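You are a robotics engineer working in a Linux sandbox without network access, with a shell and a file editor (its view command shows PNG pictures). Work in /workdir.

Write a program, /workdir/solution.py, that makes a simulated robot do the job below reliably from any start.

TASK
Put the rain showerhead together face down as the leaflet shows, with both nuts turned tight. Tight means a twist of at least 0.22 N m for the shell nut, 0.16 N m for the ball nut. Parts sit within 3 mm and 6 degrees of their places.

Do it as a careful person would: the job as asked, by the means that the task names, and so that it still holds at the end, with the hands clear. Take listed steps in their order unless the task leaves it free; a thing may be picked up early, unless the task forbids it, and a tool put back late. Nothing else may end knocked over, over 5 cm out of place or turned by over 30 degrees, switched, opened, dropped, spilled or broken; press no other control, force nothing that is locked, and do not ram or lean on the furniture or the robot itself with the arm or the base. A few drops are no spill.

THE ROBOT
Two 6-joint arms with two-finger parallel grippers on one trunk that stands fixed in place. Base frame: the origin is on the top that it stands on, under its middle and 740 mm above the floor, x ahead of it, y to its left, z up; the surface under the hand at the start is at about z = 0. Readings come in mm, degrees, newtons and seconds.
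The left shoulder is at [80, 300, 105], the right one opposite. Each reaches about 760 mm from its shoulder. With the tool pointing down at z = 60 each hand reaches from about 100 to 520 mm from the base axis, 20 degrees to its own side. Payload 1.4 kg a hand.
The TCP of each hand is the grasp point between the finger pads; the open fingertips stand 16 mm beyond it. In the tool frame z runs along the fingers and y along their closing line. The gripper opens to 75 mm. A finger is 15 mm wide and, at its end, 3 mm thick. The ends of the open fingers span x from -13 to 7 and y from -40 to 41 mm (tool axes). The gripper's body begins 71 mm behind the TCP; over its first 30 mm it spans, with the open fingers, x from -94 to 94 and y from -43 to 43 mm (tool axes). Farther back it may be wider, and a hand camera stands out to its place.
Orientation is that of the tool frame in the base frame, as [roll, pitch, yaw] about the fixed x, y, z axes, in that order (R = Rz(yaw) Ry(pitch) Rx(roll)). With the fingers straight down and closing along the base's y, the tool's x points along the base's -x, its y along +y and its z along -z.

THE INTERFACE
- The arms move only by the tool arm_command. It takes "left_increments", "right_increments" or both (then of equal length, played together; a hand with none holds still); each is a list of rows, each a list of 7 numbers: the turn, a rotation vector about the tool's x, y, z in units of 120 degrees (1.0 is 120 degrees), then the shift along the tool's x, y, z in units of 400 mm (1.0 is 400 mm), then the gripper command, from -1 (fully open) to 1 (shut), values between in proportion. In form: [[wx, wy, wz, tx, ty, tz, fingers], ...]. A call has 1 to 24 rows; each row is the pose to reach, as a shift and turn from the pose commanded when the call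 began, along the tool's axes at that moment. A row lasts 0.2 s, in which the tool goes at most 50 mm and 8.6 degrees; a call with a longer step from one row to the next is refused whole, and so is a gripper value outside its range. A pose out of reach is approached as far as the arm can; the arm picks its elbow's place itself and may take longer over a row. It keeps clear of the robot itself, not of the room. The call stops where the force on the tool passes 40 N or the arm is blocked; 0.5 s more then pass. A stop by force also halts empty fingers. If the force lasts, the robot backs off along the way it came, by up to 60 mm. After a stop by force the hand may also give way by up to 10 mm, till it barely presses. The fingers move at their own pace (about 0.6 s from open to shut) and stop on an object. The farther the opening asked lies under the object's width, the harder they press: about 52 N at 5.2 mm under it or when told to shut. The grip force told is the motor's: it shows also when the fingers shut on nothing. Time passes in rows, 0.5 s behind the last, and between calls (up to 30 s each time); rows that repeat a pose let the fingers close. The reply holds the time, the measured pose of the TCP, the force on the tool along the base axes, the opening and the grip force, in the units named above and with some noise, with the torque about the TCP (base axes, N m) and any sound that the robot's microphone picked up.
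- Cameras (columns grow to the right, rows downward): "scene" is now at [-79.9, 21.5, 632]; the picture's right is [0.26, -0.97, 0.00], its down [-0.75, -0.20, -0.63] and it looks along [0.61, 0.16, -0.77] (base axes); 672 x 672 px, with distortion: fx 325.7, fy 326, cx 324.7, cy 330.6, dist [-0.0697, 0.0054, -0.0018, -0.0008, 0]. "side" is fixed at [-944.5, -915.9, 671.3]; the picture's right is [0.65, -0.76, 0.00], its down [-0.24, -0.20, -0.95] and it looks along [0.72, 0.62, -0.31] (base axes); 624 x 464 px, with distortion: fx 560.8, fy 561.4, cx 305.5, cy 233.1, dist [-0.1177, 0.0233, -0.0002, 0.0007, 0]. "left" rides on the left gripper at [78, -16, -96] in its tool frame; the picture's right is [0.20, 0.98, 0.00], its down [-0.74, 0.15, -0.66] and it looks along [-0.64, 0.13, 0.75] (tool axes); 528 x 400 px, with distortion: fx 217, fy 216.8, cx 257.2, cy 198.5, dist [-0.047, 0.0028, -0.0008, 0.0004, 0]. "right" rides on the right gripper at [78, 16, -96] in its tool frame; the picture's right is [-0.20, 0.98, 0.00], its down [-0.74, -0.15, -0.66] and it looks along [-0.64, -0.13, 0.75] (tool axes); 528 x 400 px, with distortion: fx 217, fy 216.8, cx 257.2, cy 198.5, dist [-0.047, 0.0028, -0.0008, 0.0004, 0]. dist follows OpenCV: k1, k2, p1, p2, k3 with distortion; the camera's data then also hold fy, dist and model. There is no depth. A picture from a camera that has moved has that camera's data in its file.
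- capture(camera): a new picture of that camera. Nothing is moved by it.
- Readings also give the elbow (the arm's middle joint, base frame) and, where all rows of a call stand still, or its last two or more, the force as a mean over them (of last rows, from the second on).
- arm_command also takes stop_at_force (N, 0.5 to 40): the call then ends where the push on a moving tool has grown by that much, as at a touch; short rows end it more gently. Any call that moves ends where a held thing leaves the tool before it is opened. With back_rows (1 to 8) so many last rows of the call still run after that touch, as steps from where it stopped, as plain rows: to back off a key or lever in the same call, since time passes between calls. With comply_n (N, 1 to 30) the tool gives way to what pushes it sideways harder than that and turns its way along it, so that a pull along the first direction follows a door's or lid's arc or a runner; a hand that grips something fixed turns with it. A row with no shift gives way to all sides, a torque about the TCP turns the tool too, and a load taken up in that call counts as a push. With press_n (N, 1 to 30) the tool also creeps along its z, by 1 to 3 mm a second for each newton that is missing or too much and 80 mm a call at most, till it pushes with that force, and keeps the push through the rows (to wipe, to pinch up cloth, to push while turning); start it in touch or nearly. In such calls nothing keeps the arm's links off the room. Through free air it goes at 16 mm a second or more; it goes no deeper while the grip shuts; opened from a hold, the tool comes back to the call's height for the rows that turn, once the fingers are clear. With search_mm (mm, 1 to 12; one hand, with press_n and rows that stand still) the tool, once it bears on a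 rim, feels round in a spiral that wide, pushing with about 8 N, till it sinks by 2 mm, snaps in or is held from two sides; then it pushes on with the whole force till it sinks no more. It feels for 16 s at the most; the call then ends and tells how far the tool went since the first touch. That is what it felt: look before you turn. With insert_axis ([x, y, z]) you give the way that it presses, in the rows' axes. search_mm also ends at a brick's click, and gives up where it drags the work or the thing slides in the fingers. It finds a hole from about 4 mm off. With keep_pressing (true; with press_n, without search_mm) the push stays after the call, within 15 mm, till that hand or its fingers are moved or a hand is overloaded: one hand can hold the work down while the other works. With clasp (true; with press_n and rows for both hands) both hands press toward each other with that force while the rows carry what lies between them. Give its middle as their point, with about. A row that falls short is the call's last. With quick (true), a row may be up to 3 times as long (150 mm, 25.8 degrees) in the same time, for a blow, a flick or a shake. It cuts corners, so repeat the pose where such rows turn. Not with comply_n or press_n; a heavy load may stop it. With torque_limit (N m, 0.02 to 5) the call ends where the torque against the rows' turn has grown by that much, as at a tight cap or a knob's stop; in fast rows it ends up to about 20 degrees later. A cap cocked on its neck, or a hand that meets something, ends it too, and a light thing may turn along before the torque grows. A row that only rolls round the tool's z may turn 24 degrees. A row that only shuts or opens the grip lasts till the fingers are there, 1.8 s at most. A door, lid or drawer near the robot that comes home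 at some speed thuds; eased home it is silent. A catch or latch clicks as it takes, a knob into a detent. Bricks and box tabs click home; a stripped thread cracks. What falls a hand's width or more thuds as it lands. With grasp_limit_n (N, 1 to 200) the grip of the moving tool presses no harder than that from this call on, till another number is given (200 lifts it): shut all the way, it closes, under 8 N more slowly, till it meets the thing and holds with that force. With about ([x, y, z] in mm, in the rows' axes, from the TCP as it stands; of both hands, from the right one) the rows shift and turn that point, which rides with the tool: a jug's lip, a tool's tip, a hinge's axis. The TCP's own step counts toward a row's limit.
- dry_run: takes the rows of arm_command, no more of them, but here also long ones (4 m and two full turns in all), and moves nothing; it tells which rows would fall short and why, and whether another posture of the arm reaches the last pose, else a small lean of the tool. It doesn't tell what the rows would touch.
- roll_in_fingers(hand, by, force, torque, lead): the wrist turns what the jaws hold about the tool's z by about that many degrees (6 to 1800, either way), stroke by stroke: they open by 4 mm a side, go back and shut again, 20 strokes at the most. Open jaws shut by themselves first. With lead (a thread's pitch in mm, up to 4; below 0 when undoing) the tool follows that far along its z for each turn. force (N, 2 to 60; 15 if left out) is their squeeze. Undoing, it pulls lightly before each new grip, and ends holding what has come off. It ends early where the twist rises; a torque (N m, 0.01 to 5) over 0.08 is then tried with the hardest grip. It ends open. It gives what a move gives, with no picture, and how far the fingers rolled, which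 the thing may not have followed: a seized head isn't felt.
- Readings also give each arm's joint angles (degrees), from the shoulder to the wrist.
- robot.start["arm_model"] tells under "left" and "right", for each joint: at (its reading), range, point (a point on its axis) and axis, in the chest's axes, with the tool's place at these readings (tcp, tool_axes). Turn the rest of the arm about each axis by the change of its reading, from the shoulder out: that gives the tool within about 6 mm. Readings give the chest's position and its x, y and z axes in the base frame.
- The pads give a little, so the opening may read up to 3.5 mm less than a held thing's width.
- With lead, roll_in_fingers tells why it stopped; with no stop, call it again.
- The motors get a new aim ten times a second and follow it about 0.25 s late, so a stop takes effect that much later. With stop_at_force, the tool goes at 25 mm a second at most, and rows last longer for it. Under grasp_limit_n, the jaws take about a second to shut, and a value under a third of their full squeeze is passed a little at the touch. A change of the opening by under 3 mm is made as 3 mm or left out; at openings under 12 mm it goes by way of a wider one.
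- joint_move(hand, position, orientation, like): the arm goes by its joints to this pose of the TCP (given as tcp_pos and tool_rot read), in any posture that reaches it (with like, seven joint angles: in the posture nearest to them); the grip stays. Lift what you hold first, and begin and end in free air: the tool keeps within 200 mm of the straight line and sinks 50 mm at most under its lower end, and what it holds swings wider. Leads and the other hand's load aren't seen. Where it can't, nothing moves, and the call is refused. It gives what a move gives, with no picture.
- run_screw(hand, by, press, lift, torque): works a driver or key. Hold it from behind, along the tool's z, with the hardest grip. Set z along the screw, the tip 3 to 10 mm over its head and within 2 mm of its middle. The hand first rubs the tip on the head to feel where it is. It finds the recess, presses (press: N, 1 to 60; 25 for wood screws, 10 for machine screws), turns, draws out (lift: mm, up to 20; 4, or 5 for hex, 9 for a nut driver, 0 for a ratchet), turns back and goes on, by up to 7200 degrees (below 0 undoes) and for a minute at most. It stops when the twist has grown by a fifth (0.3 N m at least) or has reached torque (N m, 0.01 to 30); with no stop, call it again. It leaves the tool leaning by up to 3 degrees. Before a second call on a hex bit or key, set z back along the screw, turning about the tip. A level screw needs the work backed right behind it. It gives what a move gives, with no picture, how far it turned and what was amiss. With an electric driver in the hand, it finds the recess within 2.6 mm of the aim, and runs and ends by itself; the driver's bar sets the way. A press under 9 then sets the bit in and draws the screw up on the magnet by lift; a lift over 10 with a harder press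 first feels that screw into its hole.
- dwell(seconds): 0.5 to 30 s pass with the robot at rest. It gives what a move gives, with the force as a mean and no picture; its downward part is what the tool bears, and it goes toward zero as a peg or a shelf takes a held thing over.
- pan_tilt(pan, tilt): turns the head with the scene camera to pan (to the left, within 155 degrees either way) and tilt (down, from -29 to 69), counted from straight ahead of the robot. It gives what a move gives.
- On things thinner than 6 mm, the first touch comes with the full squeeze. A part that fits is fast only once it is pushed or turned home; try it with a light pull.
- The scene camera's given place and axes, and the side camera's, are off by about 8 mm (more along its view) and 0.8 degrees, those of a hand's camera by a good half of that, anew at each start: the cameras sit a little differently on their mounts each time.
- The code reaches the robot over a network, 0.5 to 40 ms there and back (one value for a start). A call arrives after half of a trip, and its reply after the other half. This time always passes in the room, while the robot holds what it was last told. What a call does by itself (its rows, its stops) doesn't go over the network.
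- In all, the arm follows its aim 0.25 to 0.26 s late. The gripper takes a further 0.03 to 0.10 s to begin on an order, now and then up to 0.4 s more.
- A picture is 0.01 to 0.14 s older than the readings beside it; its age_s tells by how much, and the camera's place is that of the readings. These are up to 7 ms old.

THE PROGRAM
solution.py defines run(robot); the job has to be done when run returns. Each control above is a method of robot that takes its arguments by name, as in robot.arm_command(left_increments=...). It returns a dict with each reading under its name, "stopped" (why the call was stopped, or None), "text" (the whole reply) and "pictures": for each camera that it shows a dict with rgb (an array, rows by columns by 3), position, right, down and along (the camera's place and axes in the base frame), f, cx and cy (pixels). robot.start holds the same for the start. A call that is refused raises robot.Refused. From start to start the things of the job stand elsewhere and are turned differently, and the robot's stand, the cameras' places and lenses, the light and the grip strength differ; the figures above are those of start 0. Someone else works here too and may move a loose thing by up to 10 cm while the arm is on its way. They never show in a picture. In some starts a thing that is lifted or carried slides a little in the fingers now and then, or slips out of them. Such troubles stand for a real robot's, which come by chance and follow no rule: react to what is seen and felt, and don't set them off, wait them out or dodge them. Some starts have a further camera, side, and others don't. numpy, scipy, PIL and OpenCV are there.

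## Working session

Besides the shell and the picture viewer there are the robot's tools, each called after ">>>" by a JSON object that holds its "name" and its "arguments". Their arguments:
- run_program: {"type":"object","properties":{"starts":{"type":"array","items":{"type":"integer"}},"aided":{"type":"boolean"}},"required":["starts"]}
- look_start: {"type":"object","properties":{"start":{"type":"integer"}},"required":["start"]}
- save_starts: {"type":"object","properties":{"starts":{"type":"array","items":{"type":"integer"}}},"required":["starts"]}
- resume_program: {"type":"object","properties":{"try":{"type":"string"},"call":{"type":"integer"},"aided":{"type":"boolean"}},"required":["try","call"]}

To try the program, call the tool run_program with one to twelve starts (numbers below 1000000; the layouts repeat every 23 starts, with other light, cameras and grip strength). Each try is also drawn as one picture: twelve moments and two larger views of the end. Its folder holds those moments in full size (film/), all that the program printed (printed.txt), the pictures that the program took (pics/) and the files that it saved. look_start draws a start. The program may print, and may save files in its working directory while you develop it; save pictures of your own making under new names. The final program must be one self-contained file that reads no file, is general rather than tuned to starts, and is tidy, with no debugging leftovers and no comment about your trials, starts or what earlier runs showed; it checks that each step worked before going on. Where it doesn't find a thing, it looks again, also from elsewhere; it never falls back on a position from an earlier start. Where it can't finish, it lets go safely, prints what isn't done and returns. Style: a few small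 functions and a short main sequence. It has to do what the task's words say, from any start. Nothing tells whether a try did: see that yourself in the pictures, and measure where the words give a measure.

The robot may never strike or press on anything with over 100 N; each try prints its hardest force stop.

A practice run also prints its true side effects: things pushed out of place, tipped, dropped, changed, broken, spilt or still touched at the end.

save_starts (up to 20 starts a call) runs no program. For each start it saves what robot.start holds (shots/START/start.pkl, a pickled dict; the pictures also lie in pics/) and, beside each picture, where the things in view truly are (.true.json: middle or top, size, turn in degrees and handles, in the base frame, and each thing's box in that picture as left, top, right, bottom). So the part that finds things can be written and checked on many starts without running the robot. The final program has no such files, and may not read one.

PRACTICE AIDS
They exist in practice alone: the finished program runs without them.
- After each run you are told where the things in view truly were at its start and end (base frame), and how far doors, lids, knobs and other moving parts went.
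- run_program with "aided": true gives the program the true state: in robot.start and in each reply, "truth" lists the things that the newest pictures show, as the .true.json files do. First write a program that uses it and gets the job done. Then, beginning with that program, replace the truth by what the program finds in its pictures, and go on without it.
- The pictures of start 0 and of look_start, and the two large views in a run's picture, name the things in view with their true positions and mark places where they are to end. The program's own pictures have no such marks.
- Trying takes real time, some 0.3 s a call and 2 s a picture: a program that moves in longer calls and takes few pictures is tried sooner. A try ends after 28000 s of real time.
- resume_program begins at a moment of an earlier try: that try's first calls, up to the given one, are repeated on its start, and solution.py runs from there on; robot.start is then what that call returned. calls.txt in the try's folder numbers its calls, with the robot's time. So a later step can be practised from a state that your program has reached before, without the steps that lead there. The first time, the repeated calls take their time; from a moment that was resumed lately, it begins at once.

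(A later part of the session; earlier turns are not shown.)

```bash
cd /workdir; wc -l src/*.py; cat solution.py
```

```text
  147 src/a_geometry.py
  210 src/b_shapes.py
  131 src/c_vision.py
  188 src/d_world.py
  327 src/e_arm.py
  189 src/f_survey.py
  289 src/g_handling.py
  422 src/h_assembly.py
 1903 total
import sys; sys.path.insert(0,'/workdir/dev')
from drops import run
```

```bash
cd /workdir; cat src/a_geometry.py src/b_shapes.py src/c_vision.py
```

```text
"""Puts the rain showerhead together, face down, in the leaflet's order."""
from collections import namedtuple
from contextlib import suppress
from itertools import product
from types import SimpleNamespace

import cv2
import numpy as np
from scipy import ndimage
from scipy.linalg import block_diag
from scipy.spatial import ConvexHull
from scipy.spatial.transform import Rotation

# ---------------------------------------------------------------- geometry
# Lengths are in mm, angles in degrees, poses are 4 x 4 matrices.

UP = np.array([0.0, 0.0, 1.0])
ANY = 1e3    # a length or an angle so large that it sets no limit


def pose(position=(0, 0, 0), rotation=np.eye(3)):
    T = np.eye(4)
    T[:3, :3], T[:3, 3] = rotation, position
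    return T


def turn(vector):
    return cv2.Rodrigues(np.radians(np.asarray(vector, float)))[0]


def turn_vector(rotation):
    return Rotation.from_matrix(rotation).as_rotvec(degrees=True)


def inverse(T):
    return pose(-T[:3, :3].T @ T[:3, 3], T[:3, :3].T)


def apply(T, points):
    return np.asarray(points, float) @ T[:3, :3].T + T[:3, 3]


def upright(position, yaw=0.0):
    return pose(position, turn([0, 0, yaw]))


def raised(T, height):
    return pose([0, 0, height]) @ T


def nudged(T, change):
    """T shifted by change[:3] and turned by change[3:], both in its own axes."""
    return T @ pose(change[:3], turn(change[3:]))


def difference(A, B):
    """The change that nudges A onto B."""
    D = inverse(A) @ B
    return np.r_[D[:3, 3], turn_vector(D[:3, :3])]


def tilt(T):
    return np.degrees(np.arccos(np.clip(T[2, 2], -1, 1)))


def bearing(vector):
    return np.degrees(np.arctan2(vector[1], vector[0]))


def heading(angle):
    return np.array([np.cos(np.radians(angle)), np.sin(np.radians(angle)), 0.0])


def wrap(angle, period=360.0):
    return (angle + period / 2) % period - period / 2


def norm(v):
    return np.linalg.norm(v, axis=-1)


def unit(v):
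    return v / np.maximum(norm(v), 1e-9)[..., None]


# -------------------------------------------------------------- kinematics
# Joints: swing, shoulder, elbow, wrist pitch, wrist yaw, roll. Poses count from the arm's foot.

BASES = {"left": np.array([60.0, 300.0, 0.0]), "right": np.array([60.0, -300.0, 0.0])}
SHOULDER = np.array([20.0, 0.0, 105.0])
UPPER_ARM = np.array([0.0, 0.0, 264.0])
FOREARM = np.array([-60.0, 0.0, 245.0])
WRIST = np.array([0.0, 0.0, 74.0])
HAND = np.array([44.0, 0.0, 166.3])
JOINT_LOW = np.array([-145.0, -85.0, 3.0, -87.5, -86.0, -117.5])
JOINT_HIGH = np.array([145.0, 115.0, 172.0, 87.5, 86.0, 117.5])


def chain(q):
    """The shoulder, elbow, two wrist points and TCP, and the tool's rotation."""
    swing = turn([0, 0, q[0]])
    points = [swing @ SHOULDER]
    for link, pitch in zip((UPPER_ARM, FOREARM, WRIST), np.cumsum(q[1:4])):
        R = swing @ turn([0, pitch, 0])
        points.append(points[-1] + R @ link)
    R = R @ turn([q[4], 0, 0]) @ turn([0, 0, q[5]])
    return np.array(points + [points[-1] + R @ HAND]), R


def forward(q):
    points, R = chain(q)
    return pose(points[-1], R)


def joints_for(T):
    """Joint angles for a tool pose; beyond reach the elbow comes out under its limit."""
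    centre = T[:3, 3] - T[:3, :3] @ HAND
    swing = bearing(centre)
    M = turn([0, 0, -swing]) @ T[:3, :3]
    pitch = np.degrees(np.arctan2(M[0, 2], M[2, 2])) % 360
    yaw = -np.degrees(np.arcsin(np.clip(M[1, 2], -1, 1)))
    roll = np.degrees(np.arctan2(M[1, 0], M[1, 1]))
    x, _, z = turn([0, 0, -swing]) @ centre - turn([0, pitch, 0]) @ WRIST - SHOULDER
    a, b = norm(UPPER_ARM), norm(FOREARM)
    bend = np.arccos(np.clip((x * x + z * z - a * a - b * b) / (2 * a * b), -1, 1))
    shoulder = np.degrees(np.arctan2(x, z) - np.arctan2(b * np.sin(bend), a + b * np.cos(bend)))
    elbow = np.degrees(bend - np.arctan2(FOREARM[0], FOREARM[2]))
    return np.array([swing, shoulder, elbow, pitch - shoulder - elbow, yaw, roll])


def spare_travel(q):
    return min((q - JOINT_LOW).min(), (JOINT_HIGH - q).min())


def gravity_torques(q):
    """About what the arm's weight puts on each joint, in N m."""
    points, R = chain(np.r_[0, q[1:]])
    centres = np.vstack([(points[:3] + points[1:4]) / 2, points[3] + R @ [10, 0, 70]])
    weights = np.array([0.0128, 0.0098, 0.0059, 0.0088])
    x, y = (centres[3] - points[3])[:2] * weights[3]
    pitching = [weights[k:] @ (centres[k:, 0] - points[k, 0]) for k in range(3)]
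    return np.array([0, *pitching, -y * np.cos(np.radians(q[1:4].sum())), R[:, 2] @ [-y, x, 0]])


def pointing(position, facing, lean=0.0):
    """A tool pose with the fingers down, leaning forward along the bearing that its camera faces."""
    return pose(position, turn([0, 0, facing]) @ turn([0, 180 - lean, 0]))
from a_geometry import *

# ------------------------------------------------------------------ shapes
# A mark is a short piece of something visible: its point, its direction and its look.

EDGE, BRIGHT_LINE, DARK_LINE = 0, 1, 2


def circle(radius, z, look=EDGE, centre=(0, 0, 0), span=360):
    count = int(min(radius * span / 180 + 10, 60))
    a = np.radians((np.arange(count) + 0.5) / count * span - span / 2)
    points = np.c_[radius * np.cos(a), radius * np.sin(a), z + 0 * a] + centre
    return np.c_[points, -np.sin(a), np.cos(a), 0 * a, look + 0 * a]


def stroke(start, end, count, look=EDGE):
    start, end = np.array([start, end], float)
    points = start + np.outer((np.arange(count) + 0.5) / count, end - start)
    return np.c_[points, np.tile([*unit(end - start), look], (count, 1))]


def dot(radius, angle, z):
    point = heading(angle) * radius + UP * z
    return np.vstack([stroke(point - axis, point + axis, 1, DARK_LINE) for axis in np.eye(3)[:2]])


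def mirrored(*marks):
    return np.vstack([np.vstack(marks) * [1, side, 1, 1, side, 1, 1] for side in (1, -1)])


def sixfold(*marks):
    m = np.vstack(marks)
    turns = [turn([0, 0, 60 * k]) for k in range(6)]
    return np.vstack([np.c_[m[:, :3] @ R, m[:, 3:6] @ R, m[:, 6]] for R in turns])


class Block:
    """A convex solid."""

    def __init__(self, corners):
        self.corners = np.array(corners, float)
        self.planes = np.unique(ConvexHull(self.corners).equations.round(4), axis=0)

    def hides(self, points, eye, margin=2.0):
        near, far = (p @ self.planes[:, :3].T + self.planes[:, 3] - margin for p in (points, eye))
        crossing = near / (near - far + 1e-9)
        enters = np.where(near > far, crossing, 0).max(1, initial=0)
        return enters < np.where(near > far, 1, crossing).min(1, initial=1)


class Balls:
    """A solid made of balls (x, y, z, radius)."""

    def __init__(self, balls):
        self.balls = balls

    def hides(self, points, eye):
        balls = self.balls[norm(self.balls[:, :3] - eye) > 190]
        centres, rays = balls[:, :3] - eye, unit(points - eye)
        along = np.clip(rays @ centres.T, 0, norm(points - eye)[:, None])
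        return np.any(norm(along[..., None] * rays[:, None] - centres) < balls[:, 3], axis=1)


class Shape:
    """A turned part, from its profile of (radius, height), with the origin under its middle.

    Its marks are the profile's corners unless others are given; fine ones show only from near by.
    """

    def __init__(self, profile, colour=None, marks=None, extra=(), fine=(), slab=None, period=0):
        self.profile = np.array(profile, float)
        self.colour, self.fine, self.slab, self.period = colour, fine, slab, period
        corners = [circle(r, z) for r, z in profile if r > 0]
        self.marks = np.vstack([*(marks or corners), *extra])
        self.radius = max(norm(self.marks[:, :2]).max(), self.profile[:, 0].max())
        self.height = self.profile[:, 1].max()
        self.tiers = [(self.radius, min(self.height, 13)), *[(r, z) for r, z in profile if z > 13]]
        self.middle = UP * self.height / 2
        self.extent = np.hypot(self.radius, self.height / 2)
        section = np.zeros((320, 320), np.uint8)
        cv2.fillPoly(section, [np.int32(self.profile * 4 + [0, 4])], 1)
        self.section = cv2.erode(section, np.ones((3, 3))) > 0
        steps = np.diff(self.profile, axis=0)
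        self.walls = np.array([[*(start + step * (k + 0.5) / count), *unit(step[::-1] * [1, -1])]
                               for start, step in zip(self.profile, steps)
                               for count in [int(norm(step) / 3.14) + 1] for k in range(count)])
        self.points = self.surface()

    def hides(self, points, eye):
        hidden = self.slab.hides(points, eye, -0.3) if self.slab else np.zeros(len(points), bool)
        rays = unit(eye - points)
        along = np.sum((self.middle - points) * rays, axis=1)
        half = np.sqrt(np.maximum(self.extent ** 2 + along ** 2 - norm(self.middle - points) ** 2, 0))
        near = (half > 0) & (along + half > 0)
        steps = np.linspace(np.maximum(along - half, 0.7), along + half, int(self.extent * 0.6) + 12).T[near]
        x, y, z = np.moveaxis(points[near, None] + steps[..., None] * rays[near, None], 2, 0)
        cells = np.clip([z * 4 + 4.5, np.sqrt(x * x + y * y) * 4 + 0.5], 0, 319).astype(int)
        hidden[near] |= self.section[tuple(cells)].any(1)
        return hidden

    def outline(self, eye):
        """The marks, and the lines along which the outer walls turn away from the eye."""
        r, z, out, up = self.walls[self.walls[:, 2] > 0.1].T
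        cosine = (out * r + up * (z - eye[2])) / (out * norm(eye[:2]) + 1e-9)
        marks = [self.marks, *(self.fine if norm(eye) < 220 else ())]
        for side in (1, -1):
            a = np.arctan2(eye[1], eye[0]) + side * np.arccos(np.clip(cosine, -1, 1))
            points = np.c_[r * np.cos(a), r * np.sin(a), z]
            along = unit(np.cross(np.c_[out * np.cos(a), out * np.sin(a), up], points - eye))
            marks.append(np.c_[points, along, EDGE + 0 * a][np.abs(cosine) < 1])
        return np.vstack(marks)

    def surface(self):
        points = np.vstack([circle(r, z)[::3, :3] for r, z in self.walls[:, :2]])
        if self.slab:
            top = self.slab.corners[self.slab.corners[:, 2] > 0]
            points = np.vstack([points[::3], top * [0.5, 0.5, 1], top * [0.85, 0.85, 1]])
        return points[::len(points) // 120 + 1]


def ring(inner, outer, bottom, top, colour):
    return Shape([(inner, bottom), (outer, bottom), (outer, top), (inner, top)], colour)


def face_plate(covered=False):
    rows = [(35, 11), (46, 17), (56, 7), (56, 20), (65, 10), (65, 21)]
    sector = sixfold(mirrored(*[dot(r, angle, 3.3) for r, angle in rows]), dot(46, 0, 3.3), dot(65, 0, 3.3),
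                     stroke(heading(30) * 30 + UP * 8.6, heading(30) * 68 + UP * 8.6, 6, BRIGHT_LINE))
    face = [sector, circle(73.7, 12.9, BRIGHT_LINE), circle(26.3, 8.9, BRIGHT_LINE), circle(13, 3.3), circle(13, 46.1)]
    profile = [(0, 0), (75, 0), (75, 13), (72, 13), (72, 3), (13, 3), (13, 76), (10, 76), (10, 70), (0, 70)]
    return Shape(profile, marks=[circle(12.5, 75.6), circle(10.1, 75.5)], extra=face * (not covered), period=60 * (not covered))


def nozzle_pad():
    """The origin is under the boss and x points to the plate's rim."""
    inner, outer = np.array([-19.8, 13.4, 0]), np.array([13, 32.5, 0])
    marks = [circle(3.8, 19.5)]
    for z in (0.8, 8.4):
        arc = circle(70, z, centre=(-47.7, 0, 0), span=54)[::2]
        marks += [arc, mirrored(stroke(inner + UP * z, outer + UP * z, 9),
                                stroke(inner + UP * z, inner * [1, 0, 0] + UP * z, 3))]
    plan = np.vstack([arc[:, :3] * [1, 1, 0], inner, outer, inner * [1, -1, 0], outer * [1, -1, 0]])
    slab = Block(np.vstack([plan + UP * 0.8, plan + UP * 8.4]))
    return Shape([(3, 8), (6.2, 8), (6.2, 18), (3.8, 19.5)], "blue", marks, slab=slab, period=360)


def spreader_disc():
    holes = sixfold(circle(7.9, 4.3, centre=(48, 0, 0)))
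    profile = [(13.5, 1.4), (69.0, 1.4), (69.0, 4.0), (19.8, 4.0), (19.8, 14.1), (13.5, 14.1)]
    return Shape(profile, "white", extra=[holes], period=60)


def back_shell():
    dome = [(21 + 54 * k, 23.4 - (23.4 - 5.0) * k ** 2.6) for k in np.linspace(1, 0, 19)]
    profile = [(72, 0), (75, 0), *dome, (21, 34.3), (13.3, 34.3), (13.3, 20)]
    return Shape(profile, marks=[circle(75.1, 5.0), circle(21, 23.4), circle(21, 34.3), circle(13.3, 34.3)])


def flow_limiter():
    groove = [circle(6.1, 11.6), circle(3.0, 11.6)]
    return Shape([(0, 0.5), (8.9, 0.5), (8.9, 11.2), (0, 11.2)], "green", fine=groove)


def ball_joint():
    ball = [(12.3 * np.sin(a), 8.3 - 12.3 * np.cos(a)) for a in np.radians(np.arange(48, 141, 13))]
    profile = [(0, 0), *ball, (8, 20.6), (10.2, 20.6), (10.2, 38), (7.0, 38.6), (7.0, 30), (0, 30)]
    return Shape(profile, marks=[circle(10.2, 20.6), circle(9.7, 38.6), circle(7.0, 38.6)])


def ball_nut():
    profile = [(14, 0), (17.4, 0), (17.4, 31), (11.0, 31.8), (11.0, 29), (14, 29)]
    return Shape(profile, marks=[circle(17.4, -0.2), circle(17.3, 30.9), circle(11.0, 31.8)])


SHAPES = {
    "face plate": face_plate(),
    "jet ring": ring(13.6, 23.9, 0.4, 8.3, "black"),
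    "nozzle pad": nozzle_pad(),
    "spreader disc": spreader_disc(),
    "stem seal": ring(13.5, 18.9, 0.7, 7.6, "red"),
    "back shell": back_shell(),
    "shell nut": ring(13.4, 20.9, 0.5, 10.3, "brass"),
    "flow limiter": flow_limiter(),
    "ball seat": ring(9.4, 12.8, 0.3, 9.2, "yellow"),
    "ball joint": ball_joint(),
    "ball nut": ball_nut(),
    "inlet strainer": Shape([(0, 0.6), (6.3, 0.6), (6.3, 7.9), (9.5, 7.9), (9.5, 15.3), (6.0, 15.3), (0, 15.3)], "orange"),
}
# The plate's ribs hide what lies lower between them, and its inner rim drowns the edges next to it.
RIBS = Shape([(13, 0), (72, 0), (72, 9), (28, 9), (28, 16), (24.2, 14.5), (24.2, 9), (13, 9)])

# The gripper in the tool frame; a finger's y counts from its inner face.
FINGER = np.array([(x, y, z) for z, back, front, thick in
                   [(16, -5, 6, 3), (6, -16, 6, 4), (-42, -55, 7, 20), (-64, -94, 7, 22)]
                   for x in (back, front) for y in (0, thick)])
FINGERS = {side: Block(FINGER * [1, side, 1]) for side in (1, -1)}
FINGER_EDGES = np.vstack([stroke((5.7, 3.5, 12.3), (6.1, 7.6, -12), 10), stroke((6.1, 7.6, -12), (6.4, 14.9, -30), 8),
                          stroke((-16.5, 0.6, 6), (-33.6, 0.6, -20), 10), stroke((5.7, 1.3, 15.6), (5.7, 2.3, 15.6), 3)])
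PALM = Block([(x, y, z) for x in (-85, -5) for y in (-45, 45) for z in (-55, -90)])
TIP = np.array([0.0, 0.0, 16.0])


def gripper_balls(gap, camera_side):
    """Balls (x, y, z, radius) that cover the fingers, the palm, the wrist and the camera."""
    finger = [(0, 2, 11, 5), (-4, 3, 0, 9), (-3, 5, -16, 10), (-20, 5, -16, 10), (-6, 9, -35, 14),
              (-35, 2, -21, 3), (-43, 2, -31, 3), (-52, 2, -42, 3),
              (-32, 9, -35, 14), (-6, 10, -55, 15), (-32, 10, -55, 15), (-58, 10, -55, 15), (-82, 10, -66, 15)]
    fingers = [(x, side * (y + gap / 2), z, r) for x, y, z, r in finger for side in (1, -1)]
    return np.array(fingers + [(-44, 0, -100, 45), (-44, 0, -160, 45), (15, 0, -120, 15), (45, 0, -115, 18),
                               (87, 16 * camera_side, -106, 23)])
from b_shapes import *

# ---------------------------------------------------------------- pictures

HUES = {"red": (3, 11), "orange": (21, 10), "brass": (37, 12), "yellow": (44, 12),
        "green": (122, 35), "blue": (203, 25)}


def sample(image, pixels, how=cv2.INTER_LINEAR):
    flat = np.float32(pixels).reshape(len(pixels), -1, 2)
    values = cv2.remap(image, flat, None, how, borderMode=cv2.BORDER_REPLICATE)
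    return values.reshape(pixels.shape[:-1] + image.shape[2:])


def ramp(value, low, high):
    return np.clip((value - low) / (high - low), 0, 1)


class Picture:
    """A camera picture with the grey of the table made neutral, and its edge directions."""

    def __init__(self, data):
        self.focal = np.array([data["f"], data.get("fy", data["f"])])
        self.centre = np.array([data["cx"], data["cy"]])
        self.lens = np.array(data.get("dist", [0.0] * 5), float)
        rgb = np.float32(data["rgb"])
        self.size = np.array(rgb.shape[1::-1])
        some = cv2.resize(rgb, (48, 48), interpolation=cv2.INTER_AREA).reshape(-1, 3) + 1
        dark = some[some.sum(1) <= np.median(some.sum(1))]
        self.rgb = rgb / np.median(dark / dark.mean(1, keepdims=True), axis=0)
        self.level = np.median(dark.max(1))
        self.soft = cv2.GaussianBlur(self.rgb, (0, 0), 0.8)
        dx, dy = (cv2.Sobel(self.soft, -1, *order, scale=1 / 8) for order in ((1, 0), (0, 1)))
        tensor = [cv2.transform(product, np.full((1, 3), 1 / 3)) for product in (dx * dx, dy * dy, dx * dy)]
        xx, yy, xy = (cv2.GaussianBlur(t, (0, 0), 0.7) for t in tensor)
        self.grain = max(np.sqrt(np.percentile((xx + yy)[::4, ::4], 35)), 0.3)
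        self.slope = np.sqrt(xx + yy)
        self.directions = np.dstack([xx - yy, 2 * xy]) / (xx + yy + (3 * self.grain) ** 2)[..., None]

    def project(self, points):
        x, y = np.clip(points[:, :2] / np.maximum(points[:, 2:], 1), -1.8, 1.8).T
        k1, k2, p1, p2, k3 = self.lens
        s = x * x + y * y
        radial = 1 + s * (k1 + s * (k2 + s * k3)) + 2 * (p1 * y + p2 * x)
        return np.c_[x * radial + p2 * s, y * radial + p1 * s] * self.focal + self.centre

    def ray(self, pixel):
        flat = ((pixel - self.centre) / self.focal).reshape(1, 1, 2)
        return unit(np.r_[cv2.undistortPoints(flat, np.eye(3), self.lens).ravel(), 1])

    def shows(self, points, border=4):
        pixels = self.project(points)
        return (points[:, 2] > 20) & np.all((pixels > border) & (pixels < self.size - border), axis=1)

    def marks(self, T, marks):
        """Where marks appear, and the direction across them."""
        pixels = self.project(apply(T, marks[:, :3]))
        along = unit(self.project(apply(T, marks[:, :3] + 0.1 * marks[:, 3:6])) - pixels)
        return pixels, along[:, ::-1] * [1, -1]

    def likeness(self, colour, pixels):
        """From 0 to 1: how well the picture has this colour at rows of pixels."""
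        hue, saturation, value = cv2.split(cv2.cvtColor(sample(self.soft, pixels), cv2.COLOR_RGB2HSV))
        if colour == "white":
            return ramp(value / self.level, 1.6, 2.3) * ramp(saturation, 0.4, 0.25)
        if colour == "black":
            return ramp(value / self.level, 1.8, 1.3) * ramp(saturation, 0.45, 0.3)
        middle, width = HUES[colour]
        return ramp(np.abs(wrap(hue - middle)), 1.5 * width, 0.7 * width) * ramp(saturation, 0.15, 0.3)

    def offsets(self, pixels, across, looks, reach):
        """For each mark: how far across it the best match lies, and how clear that is."""
        steps = np.arange(-6.5, 6.6, 0.5)
        line = pixels[:, None] + steps[:, None] * across[:, None]
        beside = (across[:, ::-1] * [1, -1])[:, None] * 0.8
        strip = sum(sample(self.rgb, line + k * beside, cv2.INTER_CUBIC) for k in (-1, 0, 1)) / 3
        slope = norm(ndimage.gaussian_filter1d(strip, 1.3, axis=1, order=1)) * 2 / np.sqrt(3)
        grey = strip.mean(2)
        ridge = ndimage.gaussian_filter1d(grey, 1.6, axis=1) - ndimage.gaussian_filter1d(grey, 3.5, axis=1)
        response = np.choose(looks.astype(int)[:, None], [slope, ridge, -ridge])[:, 3:-3]
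        before, here, after = response[:, :-2], response[:, 1:-1], response[:, 2:]
        peaks = np.maximum(here, 0) * (here >= before) * (here > after)
        best = np.arange(len(pixels)), (peaks * np.exp(-(steps[4:-4] / reach) ** 2)).argmax(1)
        between = (after - before)[best] / np.maximum((2 * here - before - after)[best], 1e-6) / 4
        clarity = peaks[best] ** 2 / (peaks[best] ** 2 + (4 * self.grain) ** 2)
        return steps[4:-4][best[1]] + np.clip(between, -0.25, 0.25), clarity

    def agreement(self, T, marks):
        """The share of the marks that the picture shows where T has them."""
        offsets, clarity = self.offsets(*self.marks(T, marks), marks[:, 6], 1.5)
        return np.mean(clarity * (np.abs(offsets) < 0.8))

    def slide(self, T, marks, spread, colour=None, surface=()):
        """T moved across the picture, within its spread, to where the marks match best; and their score."""
        middle = marks[:, :3].mean(0, keepdims=True)
        centre = apply(T, middle)
        pixel = self.project(centre)[0]
        moves = np.array([self.project(apply(nudged(T, d), middle))[0] - pixel for d in np.eye(6)])
        spread = moves.T @ spread @ moves + np.eye(2)
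        wide, high = np.minimum(3.5 * np.sqrt(np.diag(spread)), 45).astype(int)
        shifts = np.mgrid[-wide:wide + 1, -high:high + 1].reshape(2, -1).T
        distance = np.sum(shifts @ np.linalg.inv(spread) * shifts, axis=1)
        keep = (distance < 13) & ((shifts.sum(1) % 2 == 0) | (len(shifts) < 600))
        shifts, distance = shifts[keep], distance[keep]
        lines = marks[marks[:, 6] != DARK_LINE]
        pixels, across = self.marks(T, lines[::len(lines) // 120 + 1] if len(lines) else marks)
        x, y = across.T
        found = sample(self.directions, pixels[:, None] + shifts)
        score = np.einsum("msk,mk->s", found, np.c_[x * x - y * y, 2 * x * y]) / len(pixels)
        if colour and len(surface):
            score += 0.6 * (self.likeness(colour, self.project(apply(T, surface))[:, None] + shifts).mean(0) - 1)
        best = np.argmax(score - 0.012 * distance)
        return pose(self.ray(pixel + shifts[best]) * norm(centre) - centre[0]) @ T, score[best]

    def refine(self, T, marks, expected, spread):
        """Fits T to the marks' matches. Gives it with what they tell of it, and the share that agrees."""
        prior = np.linalg.inv(spread + np.diag([0.3] * 3 + [0.1] * 3))
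        for reach in (3.0, 2.5, 2.0, 1.5, 1.5, None):
            pixels, across = self.marks(T, marks)
            offsets, clarity = self.offsets(pixels, across, marks[:, 6], reach or 1.5)
            shifted = [self.project(apply(T, marks[:, :3] + axis)) - pixels for axis in np.eye(3) * 0.1]
            pull = np.einsum("amk,mk->ma", shifted, across) * 10
            slopes = np.c_[pull, np.radians(np.cross(marks[:, :3], pull))]
            weights = clarity / (1 + (offsets / (0.33 * (reach or 1.5))) ** 2)
            weighted = slopes.T * weights / (0.3 ** 2 * (1 + weights.sum() / 20))
            information, tug = weighted @ slopes, weighted @ offsets
            if reach:
                T = nudged(T, np.linalg.solve(information + prior, tug + prior @ difference(T, expected)))
        change = difference(expected, T)
        return SimpleNamespace(T=T, information=information, tug=tug, marks=marks, surprise=change @ prior @ change,
                               agreement=np.mean(clarity * (np.abs(offsets) < 0.8)))
```

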